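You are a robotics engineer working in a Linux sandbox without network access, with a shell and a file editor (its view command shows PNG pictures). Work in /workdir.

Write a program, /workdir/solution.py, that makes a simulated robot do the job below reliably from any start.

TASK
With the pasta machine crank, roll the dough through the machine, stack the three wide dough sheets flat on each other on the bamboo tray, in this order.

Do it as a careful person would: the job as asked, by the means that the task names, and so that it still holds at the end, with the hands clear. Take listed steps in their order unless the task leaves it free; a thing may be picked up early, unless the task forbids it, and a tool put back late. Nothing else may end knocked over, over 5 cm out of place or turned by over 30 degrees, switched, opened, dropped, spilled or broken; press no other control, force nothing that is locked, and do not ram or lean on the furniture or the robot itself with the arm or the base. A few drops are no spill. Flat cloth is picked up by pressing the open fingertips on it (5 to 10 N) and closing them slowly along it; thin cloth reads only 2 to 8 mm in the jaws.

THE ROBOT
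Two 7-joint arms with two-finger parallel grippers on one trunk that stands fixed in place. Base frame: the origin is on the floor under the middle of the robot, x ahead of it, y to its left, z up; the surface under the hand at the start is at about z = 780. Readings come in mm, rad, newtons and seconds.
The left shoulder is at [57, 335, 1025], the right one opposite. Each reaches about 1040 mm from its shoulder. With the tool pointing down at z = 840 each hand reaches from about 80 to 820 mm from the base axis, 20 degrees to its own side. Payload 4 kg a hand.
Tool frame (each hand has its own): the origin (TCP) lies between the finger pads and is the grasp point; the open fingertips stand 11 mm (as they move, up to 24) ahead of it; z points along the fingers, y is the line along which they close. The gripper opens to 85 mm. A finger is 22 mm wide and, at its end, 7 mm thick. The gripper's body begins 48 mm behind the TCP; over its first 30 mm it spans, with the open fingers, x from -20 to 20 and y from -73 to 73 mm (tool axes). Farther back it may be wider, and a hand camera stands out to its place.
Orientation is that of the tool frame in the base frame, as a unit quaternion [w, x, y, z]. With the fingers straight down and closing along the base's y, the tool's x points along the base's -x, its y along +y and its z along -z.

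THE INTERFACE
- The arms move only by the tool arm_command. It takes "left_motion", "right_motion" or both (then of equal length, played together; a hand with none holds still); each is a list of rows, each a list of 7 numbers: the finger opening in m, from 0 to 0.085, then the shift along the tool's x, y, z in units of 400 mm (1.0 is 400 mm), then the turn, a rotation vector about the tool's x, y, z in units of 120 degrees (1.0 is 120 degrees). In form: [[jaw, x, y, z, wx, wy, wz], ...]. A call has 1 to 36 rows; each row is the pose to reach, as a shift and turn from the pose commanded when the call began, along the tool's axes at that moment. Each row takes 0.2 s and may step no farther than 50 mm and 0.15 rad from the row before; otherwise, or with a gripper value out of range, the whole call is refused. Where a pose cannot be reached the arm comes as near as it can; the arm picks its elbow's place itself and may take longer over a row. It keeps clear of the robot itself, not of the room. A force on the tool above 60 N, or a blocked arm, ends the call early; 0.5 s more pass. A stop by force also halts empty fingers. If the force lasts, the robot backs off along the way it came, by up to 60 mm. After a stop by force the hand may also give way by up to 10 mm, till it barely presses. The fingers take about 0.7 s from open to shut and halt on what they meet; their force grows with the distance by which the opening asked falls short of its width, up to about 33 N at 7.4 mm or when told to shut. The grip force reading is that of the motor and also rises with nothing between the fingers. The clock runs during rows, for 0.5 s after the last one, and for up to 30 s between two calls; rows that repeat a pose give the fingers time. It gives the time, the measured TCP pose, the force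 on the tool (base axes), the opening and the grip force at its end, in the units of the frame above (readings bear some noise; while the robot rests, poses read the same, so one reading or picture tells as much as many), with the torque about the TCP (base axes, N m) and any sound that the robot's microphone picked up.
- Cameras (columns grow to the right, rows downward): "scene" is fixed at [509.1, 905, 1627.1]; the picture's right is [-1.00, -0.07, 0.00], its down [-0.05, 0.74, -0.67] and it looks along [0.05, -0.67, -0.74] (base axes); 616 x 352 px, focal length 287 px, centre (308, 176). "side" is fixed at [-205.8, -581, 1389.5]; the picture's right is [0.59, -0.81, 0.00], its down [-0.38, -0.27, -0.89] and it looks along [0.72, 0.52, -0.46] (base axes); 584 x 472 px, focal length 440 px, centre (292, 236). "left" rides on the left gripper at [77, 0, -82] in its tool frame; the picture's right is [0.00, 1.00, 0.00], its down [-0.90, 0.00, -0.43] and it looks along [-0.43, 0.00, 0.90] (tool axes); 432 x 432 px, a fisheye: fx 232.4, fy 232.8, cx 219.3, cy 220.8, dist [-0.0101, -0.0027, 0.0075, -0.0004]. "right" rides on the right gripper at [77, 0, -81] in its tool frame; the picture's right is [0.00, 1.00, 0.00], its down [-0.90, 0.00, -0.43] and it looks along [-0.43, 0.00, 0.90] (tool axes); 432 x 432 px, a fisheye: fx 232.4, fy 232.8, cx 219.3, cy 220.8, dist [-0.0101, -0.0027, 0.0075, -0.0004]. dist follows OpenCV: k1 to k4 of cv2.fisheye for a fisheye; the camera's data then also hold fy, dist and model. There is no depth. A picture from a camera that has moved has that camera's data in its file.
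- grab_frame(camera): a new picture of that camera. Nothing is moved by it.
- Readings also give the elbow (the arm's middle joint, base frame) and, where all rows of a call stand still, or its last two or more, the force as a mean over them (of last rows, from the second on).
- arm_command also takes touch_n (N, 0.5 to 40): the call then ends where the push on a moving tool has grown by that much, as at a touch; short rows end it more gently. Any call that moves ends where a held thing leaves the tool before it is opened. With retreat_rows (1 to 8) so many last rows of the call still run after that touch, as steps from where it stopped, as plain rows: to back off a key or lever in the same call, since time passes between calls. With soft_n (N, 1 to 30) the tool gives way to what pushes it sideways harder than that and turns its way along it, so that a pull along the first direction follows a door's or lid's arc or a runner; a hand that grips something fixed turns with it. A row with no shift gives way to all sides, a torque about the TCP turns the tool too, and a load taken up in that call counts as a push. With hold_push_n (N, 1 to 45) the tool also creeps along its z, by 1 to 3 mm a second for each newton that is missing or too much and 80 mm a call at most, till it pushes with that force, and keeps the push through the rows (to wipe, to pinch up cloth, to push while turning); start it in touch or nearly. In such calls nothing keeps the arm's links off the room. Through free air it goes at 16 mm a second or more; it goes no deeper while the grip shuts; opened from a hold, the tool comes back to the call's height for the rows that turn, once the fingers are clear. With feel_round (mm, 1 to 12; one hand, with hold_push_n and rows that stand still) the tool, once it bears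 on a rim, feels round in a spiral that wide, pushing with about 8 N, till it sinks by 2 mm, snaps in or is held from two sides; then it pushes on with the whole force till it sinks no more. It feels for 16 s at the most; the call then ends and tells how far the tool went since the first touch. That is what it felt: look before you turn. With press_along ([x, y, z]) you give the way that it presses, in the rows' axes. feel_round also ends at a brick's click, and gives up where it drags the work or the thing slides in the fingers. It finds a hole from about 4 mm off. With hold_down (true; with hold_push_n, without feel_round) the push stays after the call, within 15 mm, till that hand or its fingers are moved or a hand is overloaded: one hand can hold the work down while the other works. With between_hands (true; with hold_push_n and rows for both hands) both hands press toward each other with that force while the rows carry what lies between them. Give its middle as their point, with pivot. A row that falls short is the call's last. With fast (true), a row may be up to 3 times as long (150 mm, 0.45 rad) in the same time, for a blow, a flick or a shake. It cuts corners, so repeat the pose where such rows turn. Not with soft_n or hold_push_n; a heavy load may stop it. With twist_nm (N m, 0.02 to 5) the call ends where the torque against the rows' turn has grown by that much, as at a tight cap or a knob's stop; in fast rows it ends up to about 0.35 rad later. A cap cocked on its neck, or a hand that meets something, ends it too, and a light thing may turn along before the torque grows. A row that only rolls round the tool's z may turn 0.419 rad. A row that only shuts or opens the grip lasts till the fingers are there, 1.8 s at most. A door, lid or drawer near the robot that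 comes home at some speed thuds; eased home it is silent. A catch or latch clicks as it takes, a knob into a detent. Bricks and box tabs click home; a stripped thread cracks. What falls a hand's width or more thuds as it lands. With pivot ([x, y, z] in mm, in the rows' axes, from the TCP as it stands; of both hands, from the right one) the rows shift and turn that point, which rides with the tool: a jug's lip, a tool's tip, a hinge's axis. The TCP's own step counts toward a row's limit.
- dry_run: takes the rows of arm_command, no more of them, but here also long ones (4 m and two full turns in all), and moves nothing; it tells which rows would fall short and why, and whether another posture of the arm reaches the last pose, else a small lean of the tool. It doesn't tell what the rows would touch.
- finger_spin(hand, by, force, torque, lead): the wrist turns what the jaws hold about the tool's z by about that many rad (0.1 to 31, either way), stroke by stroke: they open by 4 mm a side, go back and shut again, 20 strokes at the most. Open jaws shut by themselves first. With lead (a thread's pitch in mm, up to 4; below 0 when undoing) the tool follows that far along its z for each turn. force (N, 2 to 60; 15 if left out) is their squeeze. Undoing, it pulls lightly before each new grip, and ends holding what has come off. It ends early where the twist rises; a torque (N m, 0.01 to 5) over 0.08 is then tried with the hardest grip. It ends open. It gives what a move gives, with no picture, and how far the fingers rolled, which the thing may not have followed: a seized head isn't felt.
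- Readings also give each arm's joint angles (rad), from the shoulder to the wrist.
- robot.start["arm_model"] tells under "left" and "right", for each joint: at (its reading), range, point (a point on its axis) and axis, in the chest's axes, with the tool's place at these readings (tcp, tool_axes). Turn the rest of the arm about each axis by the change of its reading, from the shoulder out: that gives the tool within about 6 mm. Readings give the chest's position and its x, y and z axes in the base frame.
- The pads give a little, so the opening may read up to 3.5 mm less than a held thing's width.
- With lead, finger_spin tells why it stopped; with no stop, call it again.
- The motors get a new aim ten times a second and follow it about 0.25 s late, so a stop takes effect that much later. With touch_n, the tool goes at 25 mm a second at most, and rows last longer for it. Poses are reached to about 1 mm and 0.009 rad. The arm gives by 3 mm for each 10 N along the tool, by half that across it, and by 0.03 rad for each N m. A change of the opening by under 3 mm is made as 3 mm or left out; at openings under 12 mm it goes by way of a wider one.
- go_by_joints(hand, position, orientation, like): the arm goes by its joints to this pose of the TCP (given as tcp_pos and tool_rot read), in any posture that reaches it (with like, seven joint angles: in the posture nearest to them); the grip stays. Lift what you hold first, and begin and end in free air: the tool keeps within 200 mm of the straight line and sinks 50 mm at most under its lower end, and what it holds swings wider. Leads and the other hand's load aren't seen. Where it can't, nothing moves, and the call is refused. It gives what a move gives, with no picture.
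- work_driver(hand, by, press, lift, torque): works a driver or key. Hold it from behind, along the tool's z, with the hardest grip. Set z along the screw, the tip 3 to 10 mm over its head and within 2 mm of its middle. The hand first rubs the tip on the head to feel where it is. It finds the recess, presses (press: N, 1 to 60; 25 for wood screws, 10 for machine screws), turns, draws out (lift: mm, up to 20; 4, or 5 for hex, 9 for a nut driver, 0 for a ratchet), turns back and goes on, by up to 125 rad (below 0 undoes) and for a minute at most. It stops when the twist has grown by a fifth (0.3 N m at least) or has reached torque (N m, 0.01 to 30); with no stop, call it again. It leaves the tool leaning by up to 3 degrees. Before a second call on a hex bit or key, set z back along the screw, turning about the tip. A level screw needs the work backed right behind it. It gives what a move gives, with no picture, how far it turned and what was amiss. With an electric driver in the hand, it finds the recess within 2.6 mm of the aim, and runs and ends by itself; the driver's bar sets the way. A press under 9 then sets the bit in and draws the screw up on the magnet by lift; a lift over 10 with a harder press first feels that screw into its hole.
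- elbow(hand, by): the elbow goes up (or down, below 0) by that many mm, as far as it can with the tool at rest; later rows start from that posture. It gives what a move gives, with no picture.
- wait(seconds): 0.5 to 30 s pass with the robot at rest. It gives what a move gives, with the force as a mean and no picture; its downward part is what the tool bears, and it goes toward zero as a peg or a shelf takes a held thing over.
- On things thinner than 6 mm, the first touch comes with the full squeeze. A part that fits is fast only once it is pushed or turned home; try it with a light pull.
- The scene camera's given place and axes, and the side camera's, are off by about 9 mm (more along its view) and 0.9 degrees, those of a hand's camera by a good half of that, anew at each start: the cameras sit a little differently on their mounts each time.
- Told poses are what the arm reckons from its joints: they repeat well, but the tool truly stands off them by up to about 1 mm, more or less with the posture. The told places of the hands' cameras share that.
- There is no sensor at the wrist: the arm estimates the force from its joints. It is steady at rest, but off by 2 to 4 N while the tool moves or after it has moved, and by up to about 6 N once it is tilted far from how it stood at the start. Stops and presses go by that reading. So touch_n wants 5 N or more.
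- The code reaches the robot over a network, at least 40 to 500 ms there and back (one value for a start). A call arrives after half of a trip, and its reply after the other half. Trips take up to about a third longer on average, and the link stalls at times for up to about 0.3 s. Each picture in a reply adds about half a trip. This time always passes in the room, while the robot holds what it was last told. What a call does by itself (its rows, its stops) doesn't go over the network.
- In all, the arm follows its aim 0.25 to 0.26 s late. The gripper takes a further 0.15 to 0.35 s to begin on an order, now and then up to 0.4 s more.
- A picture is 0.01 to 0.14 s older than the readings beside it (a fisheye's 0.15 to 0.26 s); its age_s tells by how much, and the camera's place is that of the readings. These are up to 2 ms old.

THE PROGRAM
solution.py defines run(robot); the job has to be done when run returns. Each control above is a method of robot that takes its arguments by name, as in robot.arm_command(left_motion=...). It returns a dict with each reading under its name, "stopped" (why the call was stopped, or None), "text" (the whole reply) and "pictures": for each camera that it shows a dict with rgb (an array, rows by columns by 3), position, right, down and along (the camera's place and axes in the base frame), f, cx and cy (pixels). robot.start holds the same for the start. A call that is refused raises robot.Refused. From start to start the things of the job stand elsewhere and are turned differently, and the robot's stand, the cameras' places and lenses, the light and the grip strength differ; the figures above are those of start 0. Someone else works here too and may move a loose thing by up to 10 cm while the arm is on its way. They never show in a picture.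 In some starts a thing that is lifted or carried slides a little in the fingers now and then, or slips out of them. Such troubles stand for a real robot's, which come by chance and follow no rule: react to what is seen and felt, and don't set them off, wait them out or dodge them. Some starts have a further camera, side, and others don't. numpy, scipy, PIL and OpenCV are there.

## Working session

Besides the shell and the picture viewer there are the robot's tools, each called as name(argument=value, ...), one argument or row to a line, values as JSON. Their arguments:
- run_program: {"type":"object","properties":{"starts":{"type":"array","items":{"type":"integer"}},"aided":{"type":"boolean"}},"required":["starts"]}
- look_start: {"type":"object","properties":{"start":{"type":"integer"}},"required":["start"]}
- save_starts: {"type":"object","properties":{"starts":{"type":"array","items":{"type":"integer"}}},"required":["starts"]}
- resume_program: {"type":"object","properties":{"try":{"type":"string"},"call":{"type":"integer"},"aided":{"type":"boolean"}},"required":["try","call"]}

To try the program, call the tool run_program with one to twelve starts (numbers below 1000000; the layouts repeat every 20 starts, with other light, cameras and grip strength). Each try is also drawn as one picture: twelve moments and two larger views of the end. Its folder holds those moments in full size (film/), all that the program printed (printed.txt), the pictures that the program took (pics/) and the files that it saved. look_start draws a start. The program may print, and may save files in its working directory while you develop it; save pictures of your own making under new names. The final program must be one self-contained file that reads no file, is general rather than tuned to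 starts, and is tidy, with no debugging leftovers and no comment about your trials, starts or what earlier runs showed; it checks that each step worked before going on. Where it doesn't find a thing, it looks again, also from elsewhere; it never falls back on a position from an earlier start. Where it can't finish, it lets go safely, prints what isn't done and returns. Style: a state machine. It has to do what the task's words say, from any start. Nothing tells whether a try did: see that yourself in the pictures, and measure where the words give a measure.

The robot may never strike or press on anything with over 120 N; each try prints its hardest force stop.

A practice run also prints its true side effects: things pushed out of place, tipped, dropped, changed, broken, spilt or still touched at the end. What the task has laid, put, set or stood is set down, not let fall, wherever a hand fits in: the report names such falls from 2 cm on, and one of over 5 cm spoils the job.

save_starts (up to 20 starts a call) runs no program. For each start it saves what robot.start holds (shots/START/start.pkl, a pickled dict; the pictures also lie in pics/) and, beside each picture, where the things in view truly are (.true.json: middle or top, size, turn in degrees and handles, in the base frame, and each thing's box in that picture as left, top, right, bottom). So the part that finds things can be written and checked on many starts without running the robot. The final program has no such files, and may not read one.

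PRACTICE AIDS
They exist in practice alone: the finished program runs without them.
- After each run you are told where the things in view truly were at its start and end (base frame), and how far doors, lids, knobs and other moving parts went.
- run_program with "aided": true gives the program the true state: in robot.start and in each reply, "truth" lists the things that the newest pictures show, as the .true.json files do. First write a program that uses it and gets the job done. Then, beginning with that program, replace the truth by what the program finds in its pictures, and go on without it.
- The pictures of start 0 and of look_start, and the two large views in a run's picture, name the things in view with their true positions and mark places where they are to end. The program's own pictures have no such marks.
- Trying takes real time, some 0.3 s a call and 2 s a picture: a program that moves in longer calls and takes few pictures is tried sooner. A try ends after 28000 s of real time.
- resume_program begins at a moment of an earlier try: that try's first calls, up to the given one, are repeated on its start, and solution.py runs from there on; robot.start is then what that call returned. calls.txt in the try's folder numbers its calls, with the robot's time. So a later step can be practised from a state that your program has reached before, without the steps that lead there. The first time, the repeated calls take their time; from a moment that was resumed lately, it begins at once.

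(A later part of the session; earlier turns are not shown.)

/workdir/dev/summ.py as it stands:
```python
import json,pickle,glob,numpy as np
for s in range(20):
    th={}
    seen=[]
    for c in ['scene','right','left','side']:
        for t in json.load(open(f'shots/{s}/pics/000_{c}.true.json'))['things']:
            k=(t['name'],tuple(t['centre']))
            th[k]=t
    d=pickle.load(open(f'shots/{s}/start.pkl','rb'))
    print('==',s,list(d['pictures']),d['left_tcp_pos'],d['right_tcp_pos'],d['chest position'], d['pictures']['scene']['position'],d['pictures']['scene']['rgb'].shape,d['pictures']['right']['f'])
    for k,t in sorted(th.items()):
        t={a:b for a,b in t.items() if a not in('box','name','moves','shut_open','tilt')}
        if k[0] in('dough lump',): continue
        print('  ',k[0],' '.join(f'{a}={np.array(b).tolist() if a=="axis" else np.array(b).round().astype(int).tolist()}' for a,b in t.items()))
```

View /workdir/dev/m_scene.png

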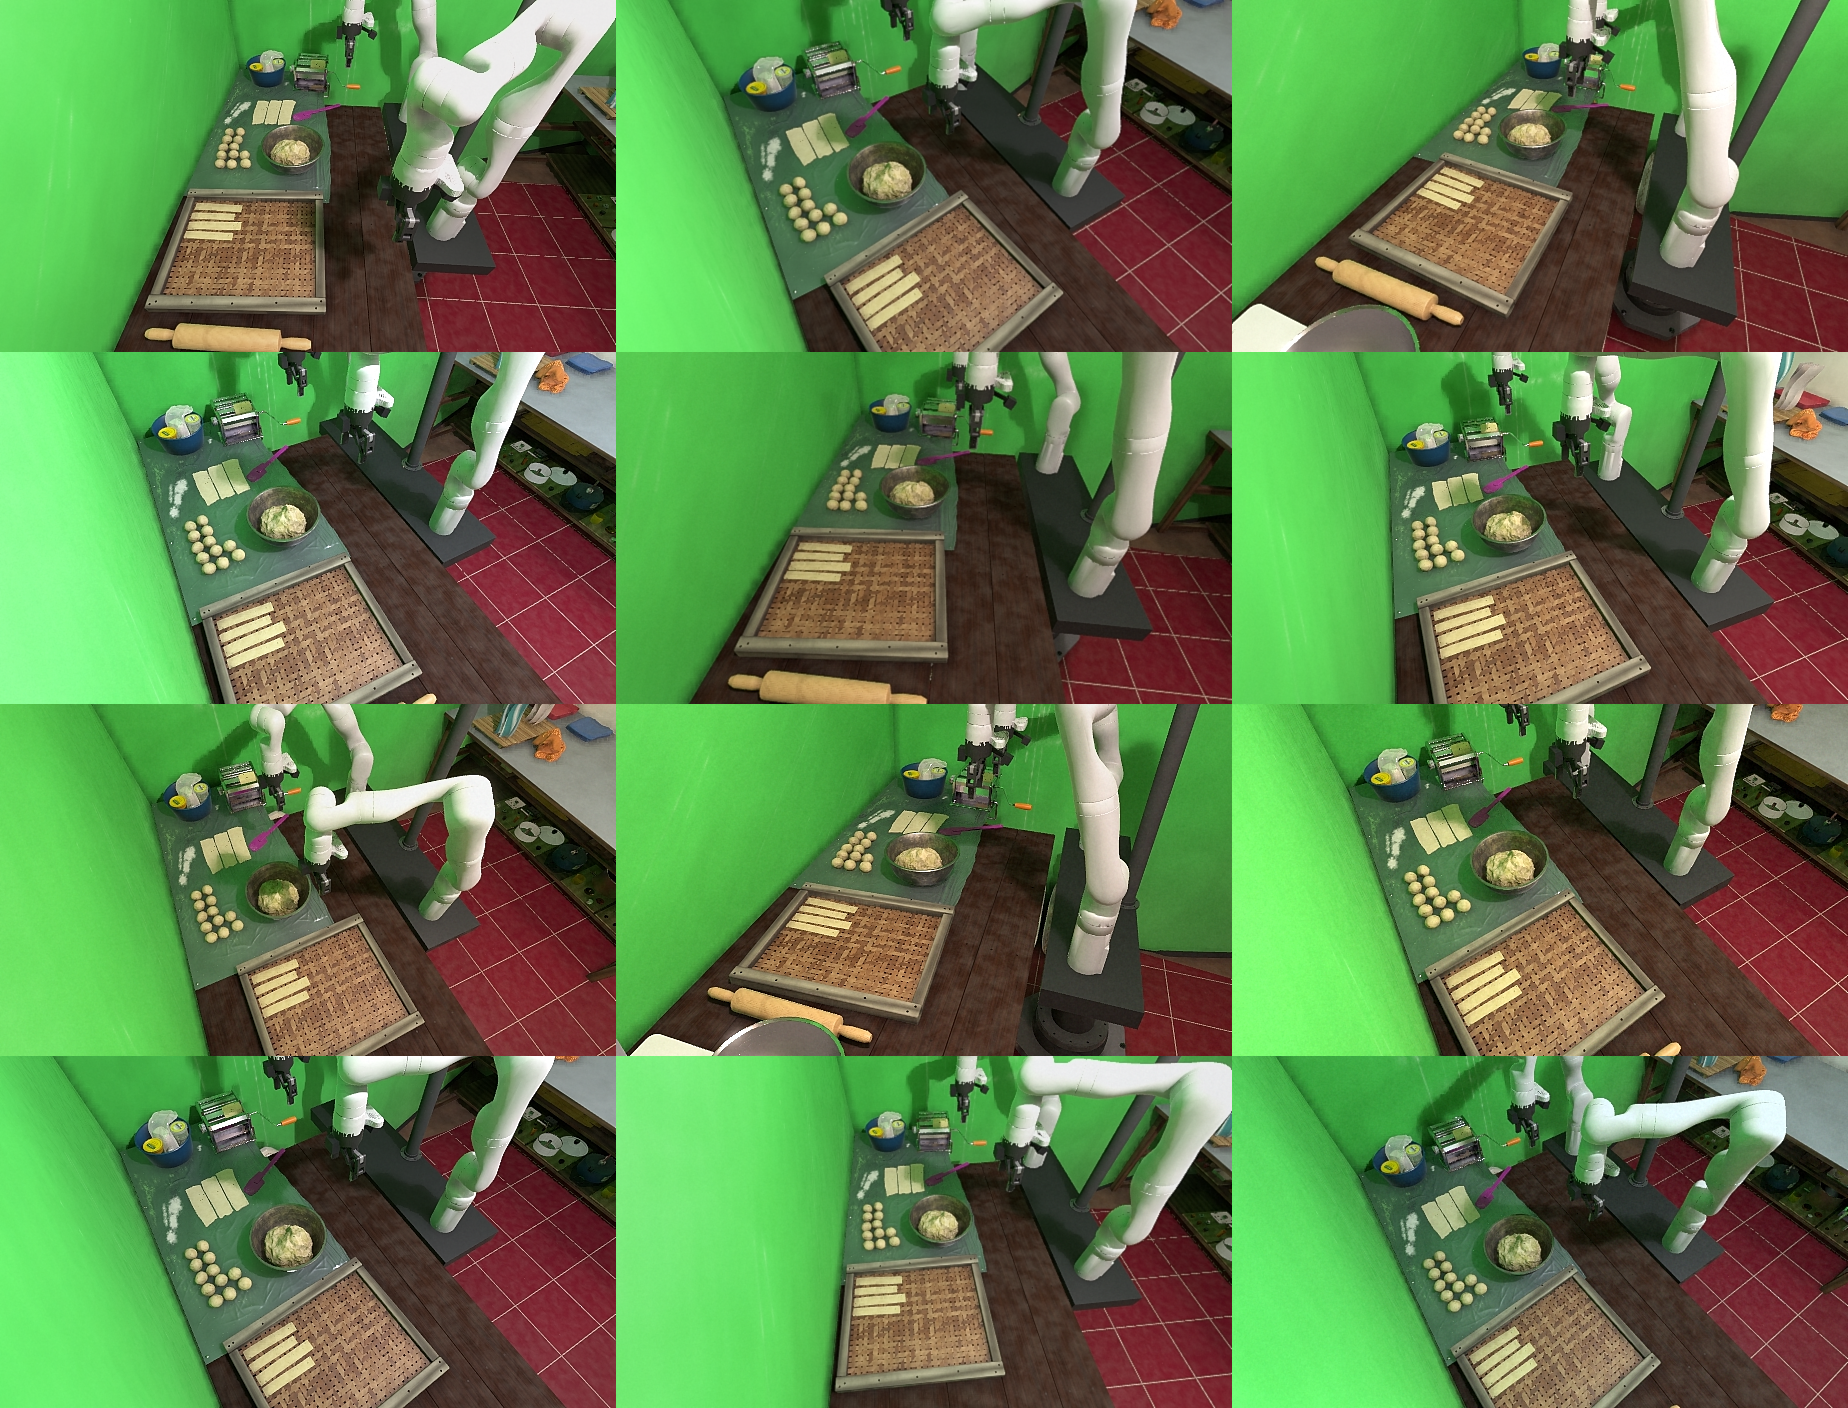

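View /workdir/dev/m_right.png

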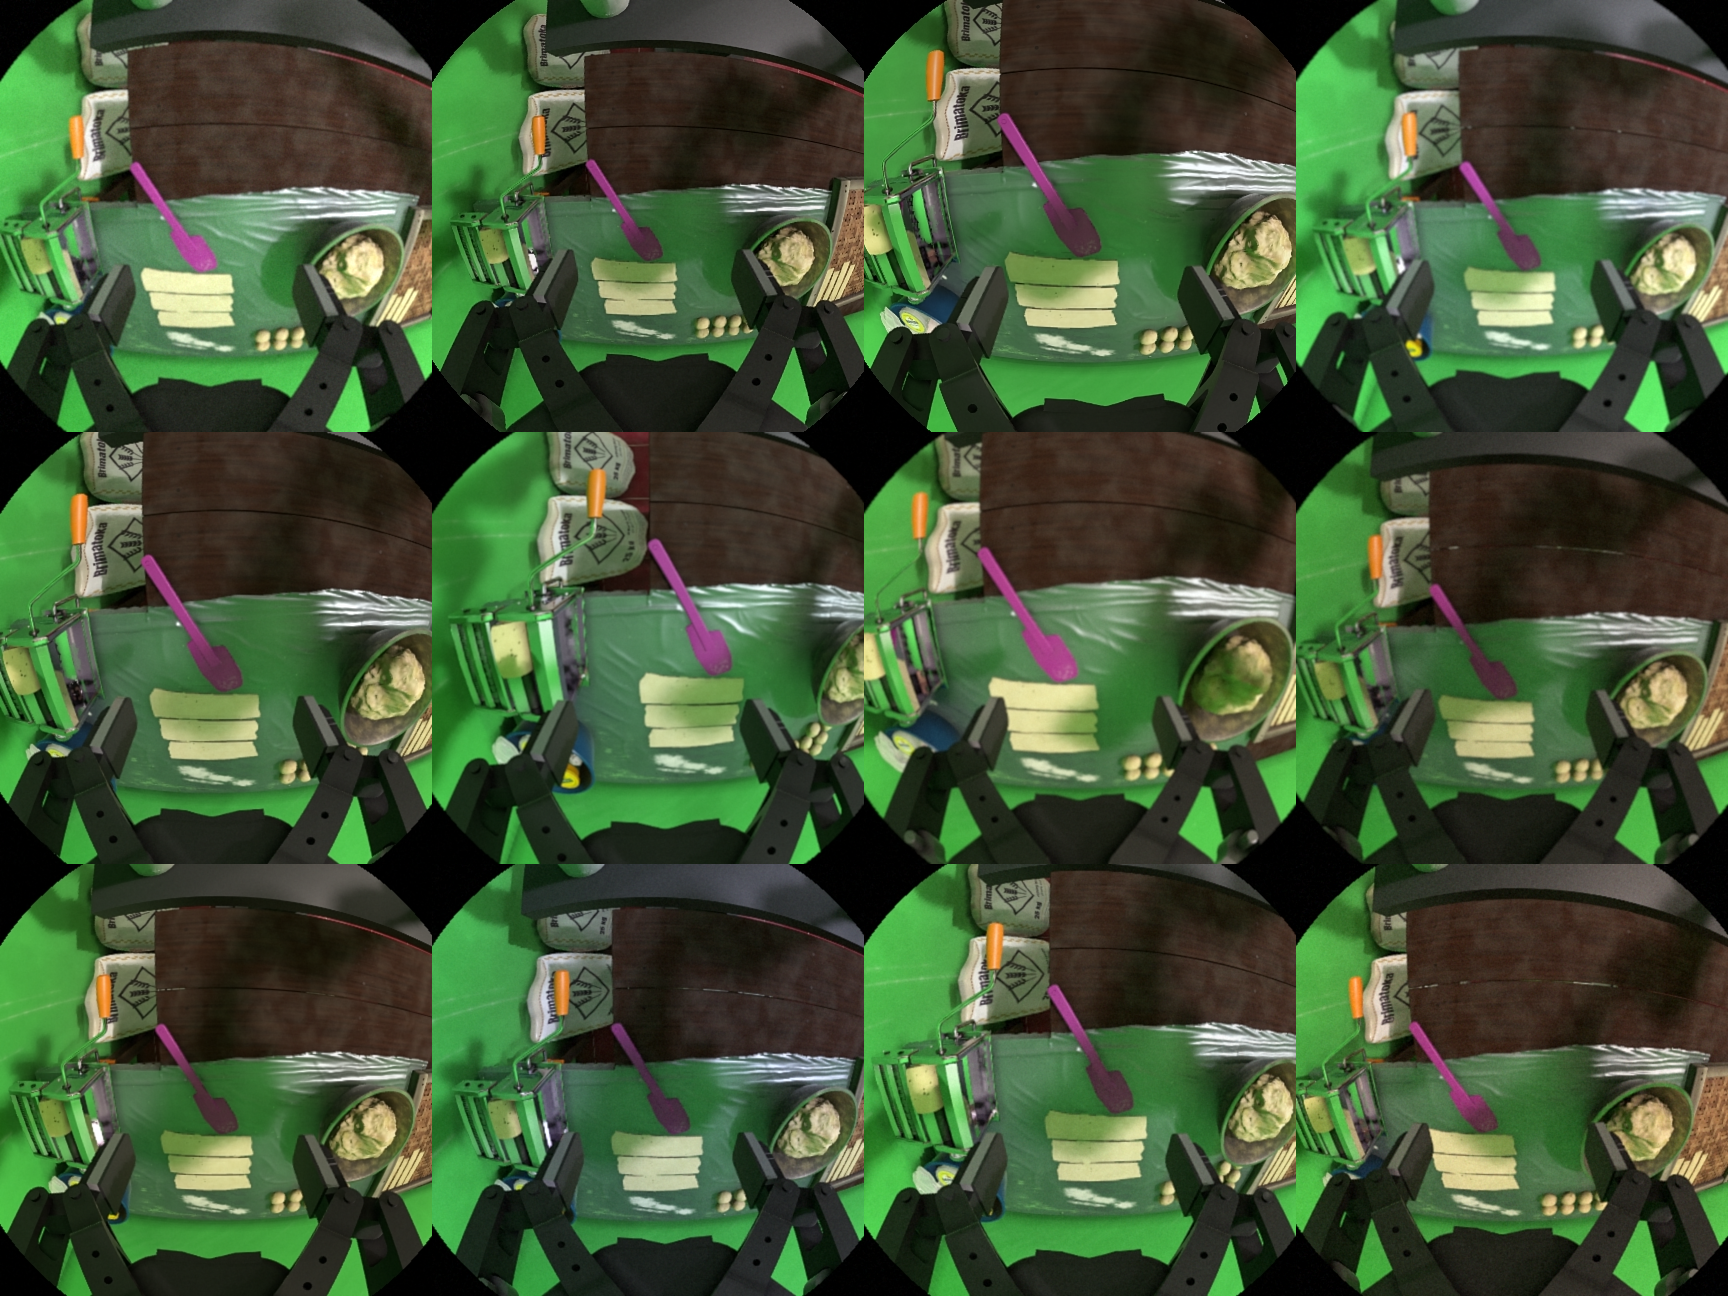

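```bash
cd /workdir; python3 dev/summ.py | grep -E "==|bamboo|crank|centre=\[(6[0-9][0-9]|7[0-2].), -.*sheet" | cut -c1-170 | tail -32; python3 dev/summ.py | grep -v == | sed 's/centre.*//' | sort | uniq -c;  python3 dev/summ.py | grep "dough sheet" | cut -c1-45 | sort | uniq -c
```

```text
   bamboo tray centre=[672, 536, 796] size=[420, 490, 32] yaw=-86 foot_top_z=[780, 812]
   pasta machine crank centre=[503, -395, 871] handles=[[343, -331, 848]] axis=[1.0, -0.05, 0.0] pivot=[567, -419, 880] now=0
== 10 ['scene', 'right', 'left', 'side'] [420.8, 185.3, 1120.7] [479.1, -257.0, 1082.3] [-0.0, -0.1, 1024.6] [ 730.9  821.8 1697.9] (352, 616, 3) 232.4
   bamboo tray centre=[733, 463, 796] size=[420, 490, 32] yaw=-90 foot_top_z=[780, 812]
   pasta machine crank centre=[503, -445, 871] handles=[[343, -381, 848]] axis=[1.0, -0.05, 0.0] pivot=[567, -469, 880] now=0
== 11 ['scene', 'right', 'left', 'side'] [430.0, 162.1, 1056.8] [422.9, -181.4, 1083.0] [-0.1, -0.0, 1024.8] [ 864.9  595.3 1812.8] (352, 616, 3) 232.4
   bamboo tray centre=[712, 429, 796] size=[420, 490, 32] yaw=-86 foot_top_z=[780, 812]
   pasta machine crank centre=[503, -495, 871] handles=[[344, -431, 848]] axis=[1.0, -0.05, 0.0] pivot=[567, -519, 880] now=0
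== 12 ['scene', 'right', 'left', 'side'] [439.3, 135.8, 1077.2] [451.3, -302.8, 1047.2] [-0.1, 0.1, 1024.8] [ 719.5  899.7 2112.2] (352, 616, 3) 232.4
   bamboo tray centre=[695, 449, 796] size=[420, 490, 32] yaw=-97 foot_top_z=[780, 812]
   pasta machine crank centre=[503, -495, 871] handles=[[343, -431, 848]] axis=[1.0, -0.05, 0.0] pivot=[567, -519, 880] now=0
== 13 ['scene', 'right', 'left', 'side'] [443.9, 118.1, 1067.3] [472.9, -267.7, 1035.8] [-0.0, -0.1, 1024.7] [ 792.7 1095.1 1901.4] (352, 616, 3) 232.4
   bamboo tray centre=[705, 461, 796] size=[420, 490, 32] yaw=-91 foot_top_z=[780, 812]
   pasta machine crank centre=[503, -495, 871] handles=[[343, -431, 848]] axis=[1.0, -0.05, 0.0] pivot=[567, -519, 880] now=0
== 14 ['scene', 'right', 'left', 'side'] [440.4, 131.4, 1102.1] [411.2, -206.4, 1101.9] [0.0, 0.1, 1024.9] [ 867.  -518.3 1797. ] (352, 616, 3) 232.4
   bamboo tray centre=[684, 471, 796] size=[420, 490, 32] yaw=-92 foot_top_z=[780, 812]
   pasta machine crank centre=[503, -495, 871] handles=[[344, -431, 848]] axis=[1.0, -0.05, 0.0] pivot=[567, -519, 880] now=0
== 15 ['scene', 'right', 'left', 'side'] [498.9, 215.2, 1027.2] [391.7, -241.5, 1110.0] [0.2, -0.2, 1024.8] [ 818.6  747.9 1748.7] (352, 616, 3) 232.4
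   bamboo tray centre=[723, 479, 796] size=[420, 490, 32] yaw=-90 foot_top_z=[780, 812]
   pasta machine crank centre=[503, -495, 871] handles=[[343, -431, 848]] axis=[1.0, -0.05, 0.0] pivot=[567, -519, 880] now=0
== 16 ['scene', 'right', 'left', 'side'] [444.0, 120.1, 1108.6] [462.3, -286.1, 1086.8] [-0.1, -0.1, 1024.8] [ 413.  1016.2 1470.3] (352, 616, 3) 232.4
   bamboo tray centre=[662, 468, 796] size=[420, 490, 32] yaw=-88 foot_top_z=[780, 812]
   pasta machine crank centre=[503, -495, 871] handles=[[343, -431, 848]] axis=[1.0, -0.05, 0.0] pivot=[567, -519, 880] now=0
== 17 ['scene', 'right', 'left', 'side'] [445.1, 115.3, 1115.0] [383.1, -255.0, 1121.8] [0.1, 0.0, 1024.9] [ 669.5  754.8 1785. ] (352, 616, 3) 232.4
   bamboo tray centre=[705, 456, 796] size=[420, 490, 32] yaw=-95 foot_top_z=[780, 812]
   pasta machine crank centre=[503, -495, 871] handles=[[343, -431, 848]] axis=[1.0, -0.05, 0.0] pivot=[567, -519, 880] now=0
== 18 ['scene', 'right', 'left', 'side'] [449.3, 97.1, 1033.8] [427.4, -387.6, 1111.0] [-0.1, 0.1, 1024.6] [ 744.1  835.3 1547.5] (352, 616, 3) 232.4
   bamboo tray centre=[680, 353, 796] size=[420, 490, 32] yaw=-87 foot_top_z=[780, 812]
   pasta machine crank centre=[503, -595, 871] handles=[[344, -531, 848]] axis=[1.0, -0.05, 0.0] pivot=[567, -619, 880] now=0
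== 19 ['scene', 'right', 'left', 'side'] [441.4, 129.9, 1087.8] [470.6, -272.2, 1057.9] [-0.1, 0.0, 1024.9] [ 757.7  895.5 1577.8] (352, 616, 3) 232.4
   bamboo tray centre=[712, 433, 796] size=[420, 490, 32] yaw=-86 foot_top_z=[780, 812]
   pasta machine crank centre=[503, -495, 871] handles=[[343, -431, 848]] axis=[1.0, -0.05, 0.0] pivot=[567, -519, 880] now=0
      3    baking powder lid 
     20    bamboo tray 
     10    dough ball 
     60    dough sheet 
     20    flattened dough piece 
     20    floury dough bowl 
     10    left fine noodle roller 
     11    left wide noodle roller 
     20    pasta machine crank 
     20    plain roller 
     20    purple spatula 
      4    rested dough strip 
     10    right fine noodle roller 
     12    right wide noodle roller 
     14    thickness dial 
      1    dough sheet centre=[676, -185, 782] corner
      4    dough sheet centre=[676, -235, 782] corner
     13    dough sheet centre=[676, -285, 782] corner
      2    dough sheet centre=[676, -385, 782] corner
      1    dough sheet centre=[740, -186, 782] corner
      1    dough sheet centre=[740, -235, 782] corner
      3    dough sheet centre=[740, -236, 782] corner
      2    dough sheet centre=[740, -285, 782] corner
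     11    dough sheet centre=[740, -286, 782] corner
      1    dough sheet centre=[740, -385, 782] corner
      1    dough sheet centre=[740, -386, 782] corner
      1    dough sheet centre=[804, -176, 782] corner
      4    dough sheet centre=[804, -226, 782] corner
     13    dough sheet centre=[804, -276, 782] corner
      2    dough sheet centre=[804, -376, 782] corner
```

look_start(
  start=5,
)

```text
time: 0.0
left_tcp_pos: [452.8, 79.7, 1111.8]
left_tool_rot: [0.0, 0.0, 1.0, 0.0]
left_wrist_force: [0.0, 0.0, 0.0]
left_moment: [0.0, 0.0, 0.0]
left_grip_width: 85.2
left_grasp_force: 0.1
left_joint angles: [0.36, 0.391, -0.335, 1.18, 0.126, 1.59, 2.473]
left_elbow: [209.9, 280.3, 1414.9]
right_tcp_pos: [495.6, -457.6, 1068.1]
right_tool_rot: [0.001, 0.0, 1.0, -0.001]
right_wrist_force: [0.0, 0.0, 0.0]
right_moment: [0.0, 0.0, 0.0]
right_grip_width: 85.2
right_grasp_force: 0.1
right_joint angles: [0.393, 0.487, 1.119, 1.389, -0.435, 1.527, -2.447]
right_elbow: [250.0, -261.1, 1394.0]
chest position: [-0.0, 0.1, 1024.6]
chest axes: [[1.0, -0.0002, 0.0], [0.0002, 1.0, 0.0], [0.0, 0.0, 1.0]]
pictures: runs/002_start5/pics/000_scene.png, runs/002_start5/pics/000_right.png, runs/002_start5/pics/000_left.png, runs/002_start5/pics/000_side.png
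```

View /workdir/runs/002_start5/pics/000_side.png

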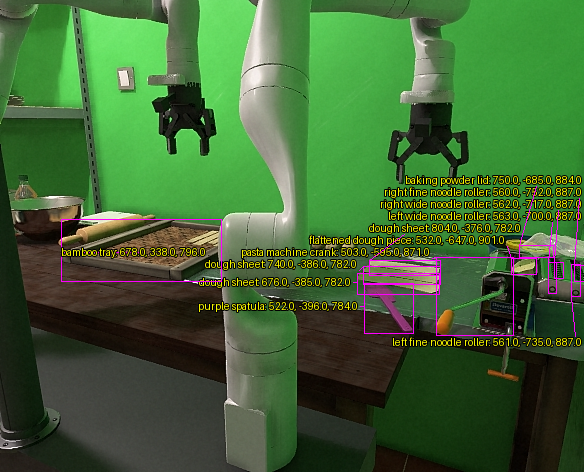

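```bash
cd /workdir; cat > dev/mont2.py <<'E'
import pickle,numpy as np,cv2
from PIL import Image
for s in range(20):
    d=pickle.load(open(f'shots/{s}/start.pkl','rb'))
    p=d['pictures']
    print(s,p['side']['position'],p['side']['f'],p['scene']['f'],[ (np.round(p[h]['position']-d[h+'_tcp_pos'],1),p[h]['f'],p[h]['cx'],p[h]['cy'],p[h]['along']) for h in ('right',)])
a=pickle.load(open(f'shots/14/start.pkl','rb'))['pictures']['scene']['rgb']
Image.fromarray(cv2.resize(a,None,fx=2.5,fy=2.5,interpolation=cv2.INTER_CUBIC)).save('dev/a.png')
E
python3 dev/mont2.py
```

```text
0 [-205.8 -581.  1389.5] 440.5 287.2 [(array([-77. ,   0.7,  80.9]), 232.4, 219.3, 220.8, array([ 0.432 , -0.0012, -0.9019]))]
1 [ 107.9  988.6 1365.7] 478.0 359.6 [(array([-77.1,   0.5,  80.9]), 232.4, 219.3, 220.8, array([ 4.312e-01,  4.000e-04, -9.023e-01]))]
2 [-330.9 -586.  1185.9] 445.7 316.5 [(array([-77.7,   0.1,  81.1]), 232.4, 219.3, 220.8, array([ 0.4311, -0.0023, -0.9024]))]
3 [  73.9 1368.4 1470.9] 648.4 332.3 [(array([-77.2,   0.2,  81.1]), 232.4, 219.3, 220.8, array([ 0.4324,  0.0037, -0.9017]))]
4 [ 346.1 1783.3 1526.9] 648.4 319.2 [(array([-76.4,  -0.3,  81.3]), 232.4, 219.3, 220.8, array([ 0.4293,  0.0017, -0.9032]))]
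5 [-375.4 -579.  1181. ] 434.0 324.3 [(array([-76.8,  -0.4,  81.4]), 232.4, 219.3, 220.8, array([ 0.431 , -0.001 , -0.9023]))]
6 [ 133.2  998.  1377.8] 472.5 303.5 [(array([-77.2,  -0.6,  81.3]), 232.4, 219.3, 220.8, array([ 4.303e-01, -6.000e-04, -9.026e-01]))]
7 [ 666.3 1130.3 1298.1] 521.4 456.4 [(array([-76.3,   0.2,  81. ]), 232.4, 219.3, 220.8, array([ 4.307e-01, -9.000e-04, -9.025e-01]))]
8 [ 514.9 1146.7 1250.3] 509.8 348.4 [(array([-77.7,  -0.3,  80.9]), 232.4, 219.3, 220.8, array([ 0.4292,  0.0012, -0.9032]))]
9 [ 492.1 1532.8 1319.3] 648.4 345.8 [(array([-77.7,   0.2,  81.1]), 232.4, 219.3, 220.8, array([ 4.320e-01,  8.000e-04, -9.019e-01]))]
10 [ 231.1 1043.6 1301.9] 530.9 285.1 [(array([-76.9,   0.1,  80.9]), 232.4, 219.3, 220.8, array([ 4.306e-01, -7.000e-04, -9.026e-01]))]
11 [ -21.9 1250.5 1460.9] 648.4 316.5 [(array([-77.3,   0.2,  81.1]), 232.4, 219.3, 220.8, array([ 0.4317,  0.0011, -0.9021]))]
12 [ 819.4 -240.1 1956.9] 420.7 381.0 [(array([-76.7,  -0.4,  81.2]), 232.4, 219.3, 220.8, array([ 4.310e-01, -8.000e-04, -9.023e-01]))]
13 [ 503.  1064.4 1341.2] 485.1 395.1 [(array([-77.2,  -0.1,  81.1]), 232.4, 219.3, 220.8, array([ 4.295e-01,  4.000e-04, -9.030e-01]))]
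14 [ 617.9 1063.9 1376.3] 475.4 352.1 [(array([-76.9,  -0.5,  81.1]), 232.4, 219.3, 220.8, array([ 0.431 ,  0.0011, -0.9024]))]
15 [ 373.1 1047.4 1385.5] 457.8 297.0 [(array([-77.3,   0.4,  81. ]), 232.4, 219.3, 220.8, array([ 4.315e-01,  2.000e-04, -9.021e-01]))]
16 [-689.8 -670.  1217. ] 620.9 312.3 [(array([-77.3,  -0.2,  81. ]), 232.4, 219.3, 220.8, array([ 4.326e-01,  9.000e-04, -9.016e-01]))]
17 [ 850.2 1379.2 1439.4] 648.4 287.5 [(array([-76. ,   0.1,  78.3]), 232.4, 219.3, 220.8, array([ 0.431 ,  0.0012, -0.9024]))]
18 [-420.7 -524.  1125.4] 422.5 314.4 [(array([-77.2,   0.6,  81.1]), 232.4, 219.3, 220.8, array([ 4.313e-01, -7.000e-04, -9.022e-01]))]
19 [  18.6  899.8 1354.7] 539.9 318.1 [(array([-76.4,   0.6,  81.2]), 232.4, 219.3, 220.8, array([ 0.431 , -0.    , -0.9023]))]
```

View /workdir/dev/a.png

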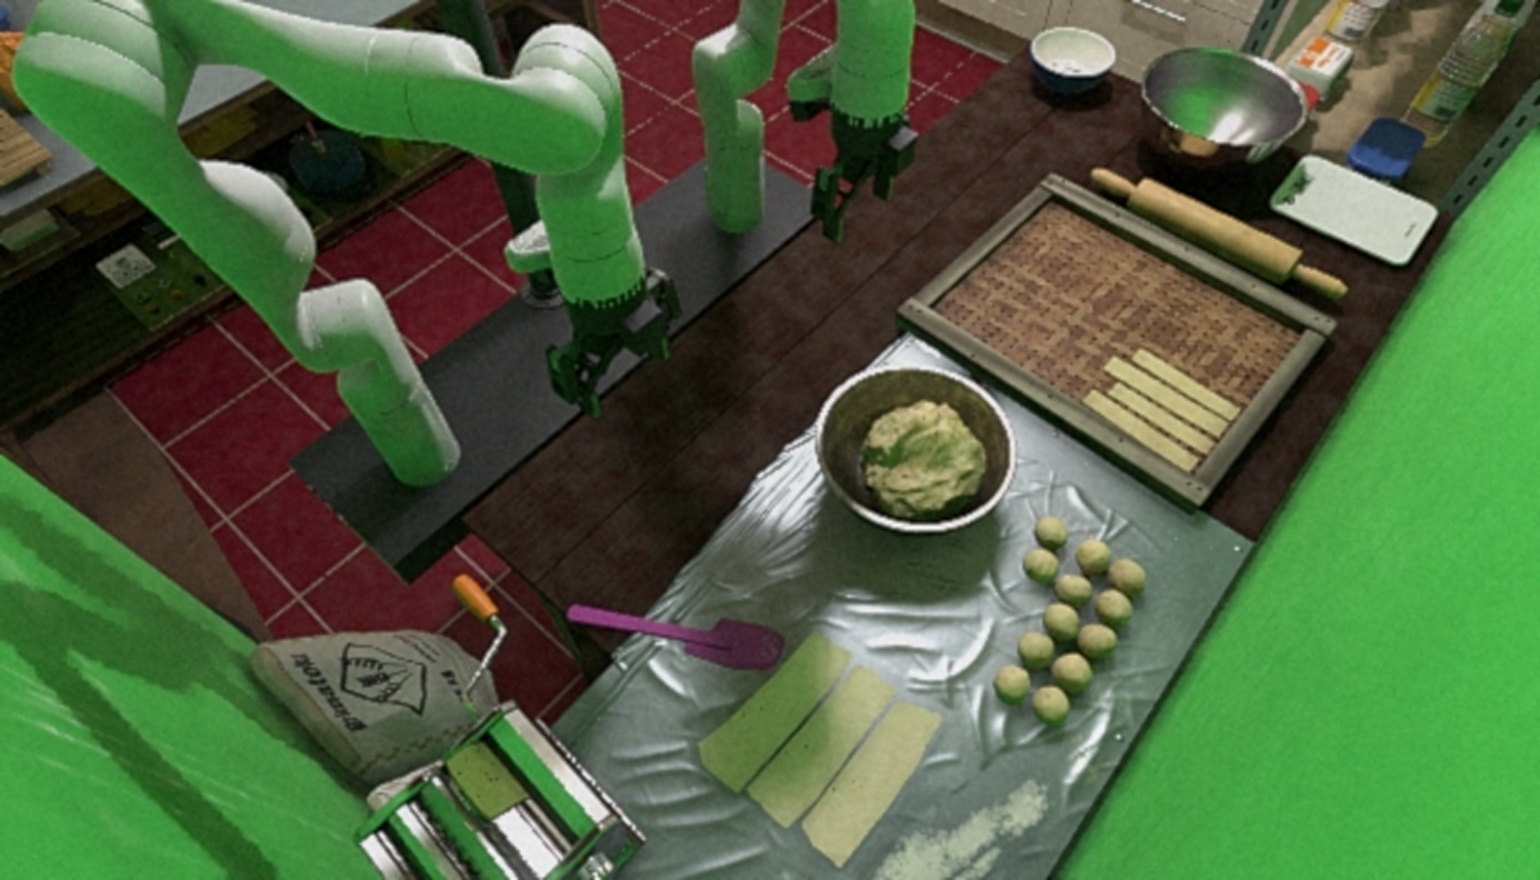

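```bash
cd /workdir; cat > dev/lib.py <<'E'
import numpy as np, cv2, json, pickle, time
from scipy.spatial.transform import Rotation as Rot, Slerp
np.set_printoptions(precision=1, suppress=True, linewidth=200)
DOWN = np.diag([-1.0, 1.0, -1.0])
X, Y, Z = np.eye(3)
def rot(axis, deg):
    axis = np.asarray(axis, float)
    return Rot.from_rotvec(axis / np.linalg.norm(axis) * np.radians(deg)).as_matrix()
def unit(v):
    v = np.asarray(v, float); return v / np.linalg.norm(v)
class Bot:
    def __init__(s, robot):
        s.r = robot; s.last = robot.start; s.cmd = {}; s.jaw = {}
        for h in ('left', 'right'):
            s.sync(h); s.jaw[h] = min(85, s.last[h + '_grip_width'])
            if s.last[h + '_grasp_force'] > 10: s.jaw[h] = 0
        s.truth = robot.start.get('truth')
    def pose(s, h):
        w, x, y, z = s.last[h + '_tool_rot']
        return np.array(s.last[h + '_tcp_pos'], float), Rot.from_quat([x, y, z, w]).as_matrix()
    def sync(s, h): s.cmd[h] = s.pose(h)
    def take(s, r):
        if 'time' in r and 'left_tcp_pos' in r: s.last = r
        if r.get('truth'): s.truth = r['truth']
        return r
    def rows(s, h, poses):
        p0, R0 = s.cmd[h]
        return [[float(j) / 1000, *map(float, R0.T @ (p - p0) / 400), *map(float, Rot.from_matrix(R0.T @ R).as_rotvec() / np.radians(120))] for p, R, j in poses]
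    def play(s, paths, **kw):
        n = max(len(v) for v in paths.values())
        paths = {h: v + [v[-1]] * (n - len(v)) for h, v in paths.items()}
        for i in range(0, n, 36):
            r = s.take(s.r.arm_command(**{h + '_motion': s.rows(h, v[i:i + 36]) for h, v in paths.items()}, **kw))
            for h, v in paths.items():
                p, R, j = v[i:i + 36][-1]; s.cmd[h] = (p, R); s.jaw[h] = j
                if r['stopped'] or 'soft_n' in kw or 'hold_push_n' in kw or np.linalg.norm(s.pose(h)[0]-p)>12: s.sync(h)
            if r['stopped']: break
        return r
    def line(s, h, p=None, R=None, jaw=None, step=35, turn=0.12, start=None, n=1):
        p0, R0, j0 = start or (*s.cmd[h], s.jaw[h])
        p = p0 if p is None else np.asarray(p, float); R = R0 if R is None else R; jaw = j0 if jaw is None else jaw
        rv = Rot.from_matrix(R0.T @ R).as_rotvec()
        n = max(n, int(np.ceil(np.linalg.norm(p - p0) / step)), int(np.ceil(np.linalg.norm(rv) / turn)))
        return [(p0 + (p - p0) * k / n, R0 @ Rot.from_rotvec(rv * k / n).as_matrix(), j0 + (jaw - j0) * k / n) for k in range(1, n + 1)]
    def move(s, h, p=None, R=None, jaw=None, step=35, turn=0.12, n=1, hold=0, **kw):
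        path = s.line(h, p, R, jaw, step, turn, n=n)
        return s.play({h: path + [path[-1]] * hold}, **kw)
    def show(s, h, tag=''):
        l = s.last; p, R = s.pose(h)
        print(f"[{tag}] t={l['time']} p={p} dp={p - s.cmd[h][0]} dR={np.degrees(Rot.from_matrix(R @ s.cmd[h][1].T).as_rotvec())} F={l[h + '_wrist_force']} M={l[h+'_moment']} w={l[h + '_grip_width']} g={l[h + '_grasp_force']} stop={l['stopped']}", '|'.join(x for x in l['text'].split('\n') if not x.startswith(('time', 'left_', 'right_', 'chest', 'pictures', 'truth')))[:300])
    def grab(s, cam):
        r = s.take(s.r.grab_frame(camera=cam)); return r['pictures'][cam]
    def things(s, name): return [t for t in (s.truth if isinstance(s.truth, list) else s.truth['things']) if t['name'] == name]
    def tell(s, *names):
        for n in names:
            for t in s.things(n): print('    ', {k: v for k, v in t.items() if k not in ('box', 'shut_open', 'moves')})
E
cat > dev/e1.py <<'E'
def run(robot):
    b = Bot(robot); h = 'right'
    print(type(b.truth), list(robot.start))
    c = b.things('pasta machine crank')[0]
    ax = unit([1, -0.0524, 0]); H = np.array(c['handles'][0]); P = np.array(c['pivot'])
    C = P + ax * ((H - P) @ ax)
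    R = rot(Z, -3) @ DOWN
    r = b.move(h, C + [190, 0, 150], R); b.show(h, 'above'); print(r['text'], list(r['pictures']))
    t=time.time(); r = robot.grab_frame(camera='right'); print(list(r), r['text'], time.time()-t)
    b.move(h, H + [60, -30, 120], R); b.grab(h)
    b.move(h, H + [0, 0, 70], R, 50); b.grab(h)
    b.move(h, H, R, step=15); b.show(h, 'at')
    b.move(h, jaw=0); b.show(h, 'grip'); b.grab(h)
    for q in range(12):
        path = [(C + rot(ax, q * 90 + a) @ (H - C), R, 0) for a in np.linspace(0, 90, 11)[1:]]
        r = b.play({h: path}); b.show(h, f'q{q}')
        b.grab('scene'); b.tell('pasta machine crank', 'flattened dough piece')
        if r['stopped']: break
    b.move(h, jaw=50); b.move(h, b.cmd[h][0] + [0, 0, 150])
    b.move(h, C + [190, 0, 150], R, 85); b.grab(h)
    b.move(h, C + [190, 160, 50], R); b.grab(h); b.tell('flattened dough piece')
E
cat dev/lib.py dev/e1.py > solution.py
```

```text
(no output)
```

run_program(
  starts=[14],
  aided=true,
)

```text
start 14: the program ran to its end; ended at 33 s after 21 calls; force stops 0; side effects: none; picture: runs/003_start14/film.png
truly, at the start (base frame, mm): pasta machine crank middle [503.0, -495.0, 871.0], turned to -0.0 degrees (shut 0.0, open 360.0); flattened dough piece middle [532.0, -547.0, 901.0]; dough sheet middle [804.0, -276.0, 782.0]; dough sheet middle [740.0, -285.0, 782.0]; dough sheet middle [676.0, -285.0, 782.0]; bamboo tray middle [684.0, 471.0, 796.0], turned -92.0 degrees; dough lump middle [616.0, 74.0, 827.0]; floury dough bowl middle [608.0, 58.0, 827.0], turned -90.0 degrees; purple spatula middle [522.0, -296.0, 784.0], turned -151.0 degrees; plain roller middle [566.0, -548.0, 880.0], turned to -0.0 degrees (shut 0.0, open 360.0)
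truly, at the end (base frame, mm): pasta machine crank middle [501.0, -537.0, 887.0], turned to 185.3 degrees (shut 0.0, open 360.0); flattened dough piece middle [533.0, -532.0, 875.0]; dough sheet middle [804.0, -276.0, 782.0]; dough sheet middle [740.0, -285.0, 782.0]; dough sheet middle [676.0, -285.0, 782.0]; bamboo tray middle [684.0, 471.0, 796.0], turned -92.0 degrees; purple spatula middle [522.0, -296.0, 784.0], turned -151.0 degrees; plain roller middle [566.0, -548.0, 880.0], turned to 185.3 degrees (shut 0.0, open 360.0); thickness dial middle [668.0, -536.0, 880.0], turned to 45.0 degrees (shut 0.0, open 270.0); left wide noodle roller middle [563.0, -599.0, 887.0], turned to 0.0 degrees (shut 0.0, open 360.0); right wide noodle roller middle [562.0, -616.0, 887.0], turned to 0.0 degrees (shut 0.0, open 360.0); left fine noodle roller middle [561.0, -635.0, 887.0], turned to 0.0 degrees (shut 0.0, open 360.0); right fine noodle roller middle [560.0, -652.0, 887.0], turned to 0.0 degrees (shut 0.0, open 360.0); baking powder lid middle [750.0, -585.0, 884.0], turned 100.0 degrees; dough lump middle [616.0, 74.0, 827.0]; floury dough bowl middle [608.0, 58.0, 827.0], turned -90.0 degrees
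truly, parts that move: pasta machine crank turns from 0 (shut) to 360 (open) degrees: -0 at the start, -0 to 185.5 on the way, 185.3 at the end; plain roller turns from 0 (shut) to 360 (open) degrees: -0 at the start, -0 to 185.5 on the way, 185.3 at the end; left wide noodle roller turns from 0 (shut) to 360 (open) degrees: 0 at the start, 0 to 0 on the way, 0 at the end; right wide noodle roller turns from 0 (shut) to 360 (open) degrees: 0 at the start, 0 to 0 on the way, 0 at the end; left fine noodle roller turns from 0 (shut) to 360 (open) degrees: 0 at the start, 0 to 0 on the way, 0 at the end; thickness dial turns from 0 (shut) to 270 (open) degrees: 45 at the start, 45 to 45 on the way, 45 at the end; right fine noodle roller turns from 0 (shut) to 360 (open) degrees: 0 at the start, 0 to 0 on the way, 0 at the end
] dR=[ 0.   0.1 -0.1] F=[0.7, -0.4, 0.5] M=[-0.15, 0.22, 0.22] w=22.1 g=43.3 stop=None right joints allow a turn about the tool's z of: [6.283, -1.222]
[q0] t=15.6 p=[ 342.1 -467.2  962.6] dp=[0.4 7.9 6.4] dR=[1.4 0.2 0. ] F=[-2.4, 17.2, 14.1] M=[0.33, 0.48, -0.02] w=22.1 g=42.7 stop=None right joints allow a turn about the tool's z of: [6.283, -0.873]
     {'name': 'pasta machine crank', 'centre': [503.0, -505.0, 900.0], 'handles': [[342.0, -467.0, 952.0]], 'axis': [1.0, -0.05, 0.0], 'pivot': [567.0, -519.0, 880.0], 'now': 83.8}
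     {'name': 'flattened dough piece', 'centre': [533.0, -534.0, 893.0], 'corners': [[570.0, -530.0, 892.0], [495.0, -526.0, 891.0], [496.0, -539.0, 909.0], [569.0, -542.0, 906.0]], 'top_z': 919.0}
[q1] t=19.0 p=[ 336.1 -580.2  917. ] dp=[0.1 3.  5. ] dR=[ 0.5 -0.  -0.1] F=[1.6, 8.0, 4.2] M=[0.24, 0.49, 0.0] w=21.6 g=42.3 stop=None right joints allow a turn about the tool's z of: [6.283, -0.524]|the right upper arm leant on something, up to 21 N
     {'name': 'pasta machine crank', 'centre': [501.0, -535.0, 891.0], 'handles': [[336.0, -580.0, 919.0]], 'axis': [1.0, -0.05, 0.0], 'pivot': [567.0, -519.0, 880.0], 'now': 174.7}
     {'name': 'flattened dough piece', 'centre': [533.0, -532.0, 877.0], 'corners': [[570.0, -530.0, 890.0], [495.0, -526.0, 890.0], [497.0, -534.0, 895.0], [571.0, -538.0, 846.0]], 'top_z': 909.0}
[q2] t=21.8 p=[ 335.7 -586.5  903.3] dp=[0. 0. 0.] dR=[0. 0. 0.] F=[15.4, 10.8, -7.1] M=[-0.34, 0.68, 0.41] w=21.6 g=42.8 stop=stopped in row 3 (right hand): the arm was blocked (upper arm on something outside); the commanded pose is now the measured one right joints allow a turn about the tool's z of: [6.283, -0.524]|the right upper arm leant on something, up to 127 N|hardest press of base, trunk or arm so far: 127 N|stops so far: 1|stopped in row 3 (right hand): the arm was blocked (upper arm on something outside); the commanded pose is now the me
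     {'name': 'pasta machine crank', 'centre': [501.0, -537.0, 887.0], 'handles': [[335.0, -586.0, 905.0]], 'axis': [1.0, -0.05, 0.0], 'pivot': [567.0, -519.0, 880.0], 'now': 185.4}
     {'name': 'flattened dough piece', 'centre': [533.0, -532.0, 875.0], 'corners': [[572.0, -532.0, 870.0], [495.0, -527.0, 889.0], [496.0, -534.0, 899.0], [569.0, -539.0, 895.0]], 'top_z': 908.0}
     {'name': 'flattened dough piece', 'centre': [533.0, -532.0, 875.0], 'corners': [[572.0, -532.0, 870.0], [495.0, -527.0, 889.0], [496.0, -534.0, 899.0], [569.0, -539.0, 895.0]], 'top_z': 908.0}
```

```bash
cd /workdir; head -c 3500 runs/003_start14/printed.txt; ls runs/003_start14 runs/003_start14/*/; cat runs/003_start14/calls.txt | cut -c1-200
```

```text
<class 'list'> ['stopped', 'text', 'time', 'left_tcp_pos', 'left_tool_rot', 'left_wrist_force', 'left_moment', 'left_grip_width', 'left_grasp_force', 'left_joint angles', 'left_elbow', 'right_tcp_pos', 'right_tool_rot', 'right_wrist_force', 'right_moment', 'right_grip_width', 'right_grasp_force', 'right_joint angles', 'right_elbow', 'chest position', 'chest axes', 'truth', 'pictures', 'arm_model']
[above] t=2.7 p=[ 530.7 -507.6 1029.8] dp=[ 0.7 -0.5 -0.2] dR=[0.5 0.1 0. ] F=[-0.4, 1.5, 0.4] M=[-0.36, 0.03, 0.05] w=85.2 g=0.0 stop=None right joints allow a turn about the tool's z of: [6.283, -0.349]
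time: 2.7
left_tcp_pos: [440.4, 131.5, 1102.2]
left_tool_rot: [0.0, 0.0, 1.0, 0.0]
left_wrist_force: [-0.1, 0.0, -0.1]
left_moment: [0.01, -0.04, 0.05]
left_grip_width: 85.2
left_grasp_force: 0.2
left_joint angles: [0.138, 0.316, -0.492, 1.339, 0.148, 1.522, 2.525]
left_elbow: [187.9, 319.0, 1425.9]
right_tcp_pos: [530.7, -507.6, 1029.8]
right_tool_rot: [-0.001, 0.026, 1.0, 0.004]
right_wrist_force: [-0.4, 1.5, 0.4]
right_moment: [-0.36, 0.03, 0.05]
right_grip_width: 85.2
right_grasp_force: 0.0
right_joint angles: [-0.887, 0.679, -1.028, 1.251, 0.56, 1.508, 3.023]
right_elbow: [218.1, -536.7, 1356.1]
right joints allow a turn about the tool's z of: [6.283, -0.349]
chest position: [0.0, 0.1, 1024.9]
chest axes: [[1.0, 0.0, 0.0], [0.0, 1.0, 0.0], [0.0, 0.0, 1.0]] []
['stopped', 'text', 'taken', 'truth', 'pictures'] taken 1.732248306274414
[at] t=9.9 p=[ 344.2 -430.9  848. ] dp=[0.2 0.1 0. ] dR=[0.1 0.2 0. ] F=[0.9, 0.5, 1.0] M=[-0.16, 0.21, 0.26] w=50.4 g=0.1 stop=None right joints allow a turn about the tool's z of: [6.283, -1.222]
[grip] t=12.1 p=[ 344.1 -431.1  848. ] dp=[ 0.1 -0.1  0. ] dR=[ 0.   0.1 -0.1] F=[0.7, -0.4, 0.5] M=[-0.15, 0.22, 0.22] w=22.1 g=43.3 stop=None right joints allow a turn about the tool's z of: [6.283, -1.222]
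[q0] t=15.6 p=[ 342.1 -467.2  962.6] dp=[0.4 7.9 6.4] dR=[1.4 0.2 0. ] F=[-2.4, 17.2, 14.1] M=[0.33, 0.48, -0.02] w=22.1 g=42.7 stop=None right joints allow a turn about the tool's z of: [6.283, -0.873]
     {'name': 'pasta machine crank', 'centre': [503.0, -505.0, 900.0], 'handles': [[342.0, -467.0, 952.0]], 'axis': [1.0, -0.05, 0.0], 'pivot': [567.0, -519.0, 880.0], 'now': 83.8}
     {'name': 'flattened dough piece', 'centre': [533.0, -534.0, 893.0], 'corners': [[570.0, -530.0, 892.0], [495.0, -526.0, 891.0], [496.0, -539.0, 909.0], [569.0, -542.0, 906.0]], 'top_z': 919.0}
[q1] t=19.0 p=[ 336.1 -580.2  917. ] dp=[0.1 3.  5. ] dR=[ 0.5 -0.  -0.1] F=[1.6, 8.0, 4.2] M=[0.24, 0.49, 0.0] w=21.6 g=42.3 stop=None right joints allow a turn about the tool's z of: [6.283, -0.524]|the right upper arm leant on something, up to 21 N
     {'name': 'pasta machine crank', 'centre': [501.0, -535.0, 891.0], 'handles': [[336.0, -580.0, 919.0]], 'axis': [1.0, -0.05, 0.0], 'pivot': [567.0, -519.0, 880.0], 'now': 174.7}
     {'name': 'flattened dough piece', 'centre': [533.0, -532.0, 877.0], 'corners': [[570.0, -530.0, 890.0], [495.0, -526.0, 890.0], [497.0, -534.0, 895.0], [571.0, -538.0, 846.0]], 'top_z': 909.0}
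[q2] t=21.8 p=[ 335.7 -586.5  903.3] dp=[0. 0. 0.] dR=[0. 0. 0.] F=[15.4, 10.8, -7.1] M=[-0.34, 0.68, 0.41] w=21.6 g=42.8 stop=stopped in row 3 (right hand): the arm was blocked (upper arm on something outside); the commanded pose is now the measured one right joints allow a turn about the tool's z of: [6.283, -0.524]|the right upper arm leant on something, up to 127 N|hardest press of base, trunk or arm so far: 127 N|struns/003_start14:
calls.txt
film
film.png
pics
printed.txt
solution.py

runs/003_start14/film/:
00_0s.png
01_5s.png
02_5s.png
03_12s.png
04_16s.png
05_16s.png
06_19s.png
07_19s.png
08_22s.png
09_29s.png
10_29s.png
11_33s.png

runs/003_start14/pics/:
000_left.json
000_left.png
000_right.json
000_right.png
000_scene.json
000_scene.png
000_side.json
000_side.png
002_right.json
002_right.png
005_right.json
005_right.png
007_right.json
007_right.png
011_right.json
011_right.png
013_scene.json
013_scene.png
015_scene.json
015_scene.png
017_scene.json
017_scene.png
022_right.json
022_right.png
024_right.json
024_right.png
1 2.7 s arm_command
2 3.1 s grab_frame
3 5.3 s arm_command
4 5.7 s grab_frame
5 7.5 s arm_command
6 7.9 s grab_frame
7 9.9 s arm_command
8 12.1 s arm_command
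9 12.6 s grab_frame
10 15.6 s arm_command
11 15.9 s grab_frame
12 19.0 s arm_command
13 19.4 s grab_frame
14 21.8 s arm_command
15 22.1 s grab_frame
16 24.8 s arm_command
17 26.7 s arm_command
18 29.3 s arm_command
19 29.6 s grab_frame
20 32.0 s arm_command
21 32.4 s grab_frame
```

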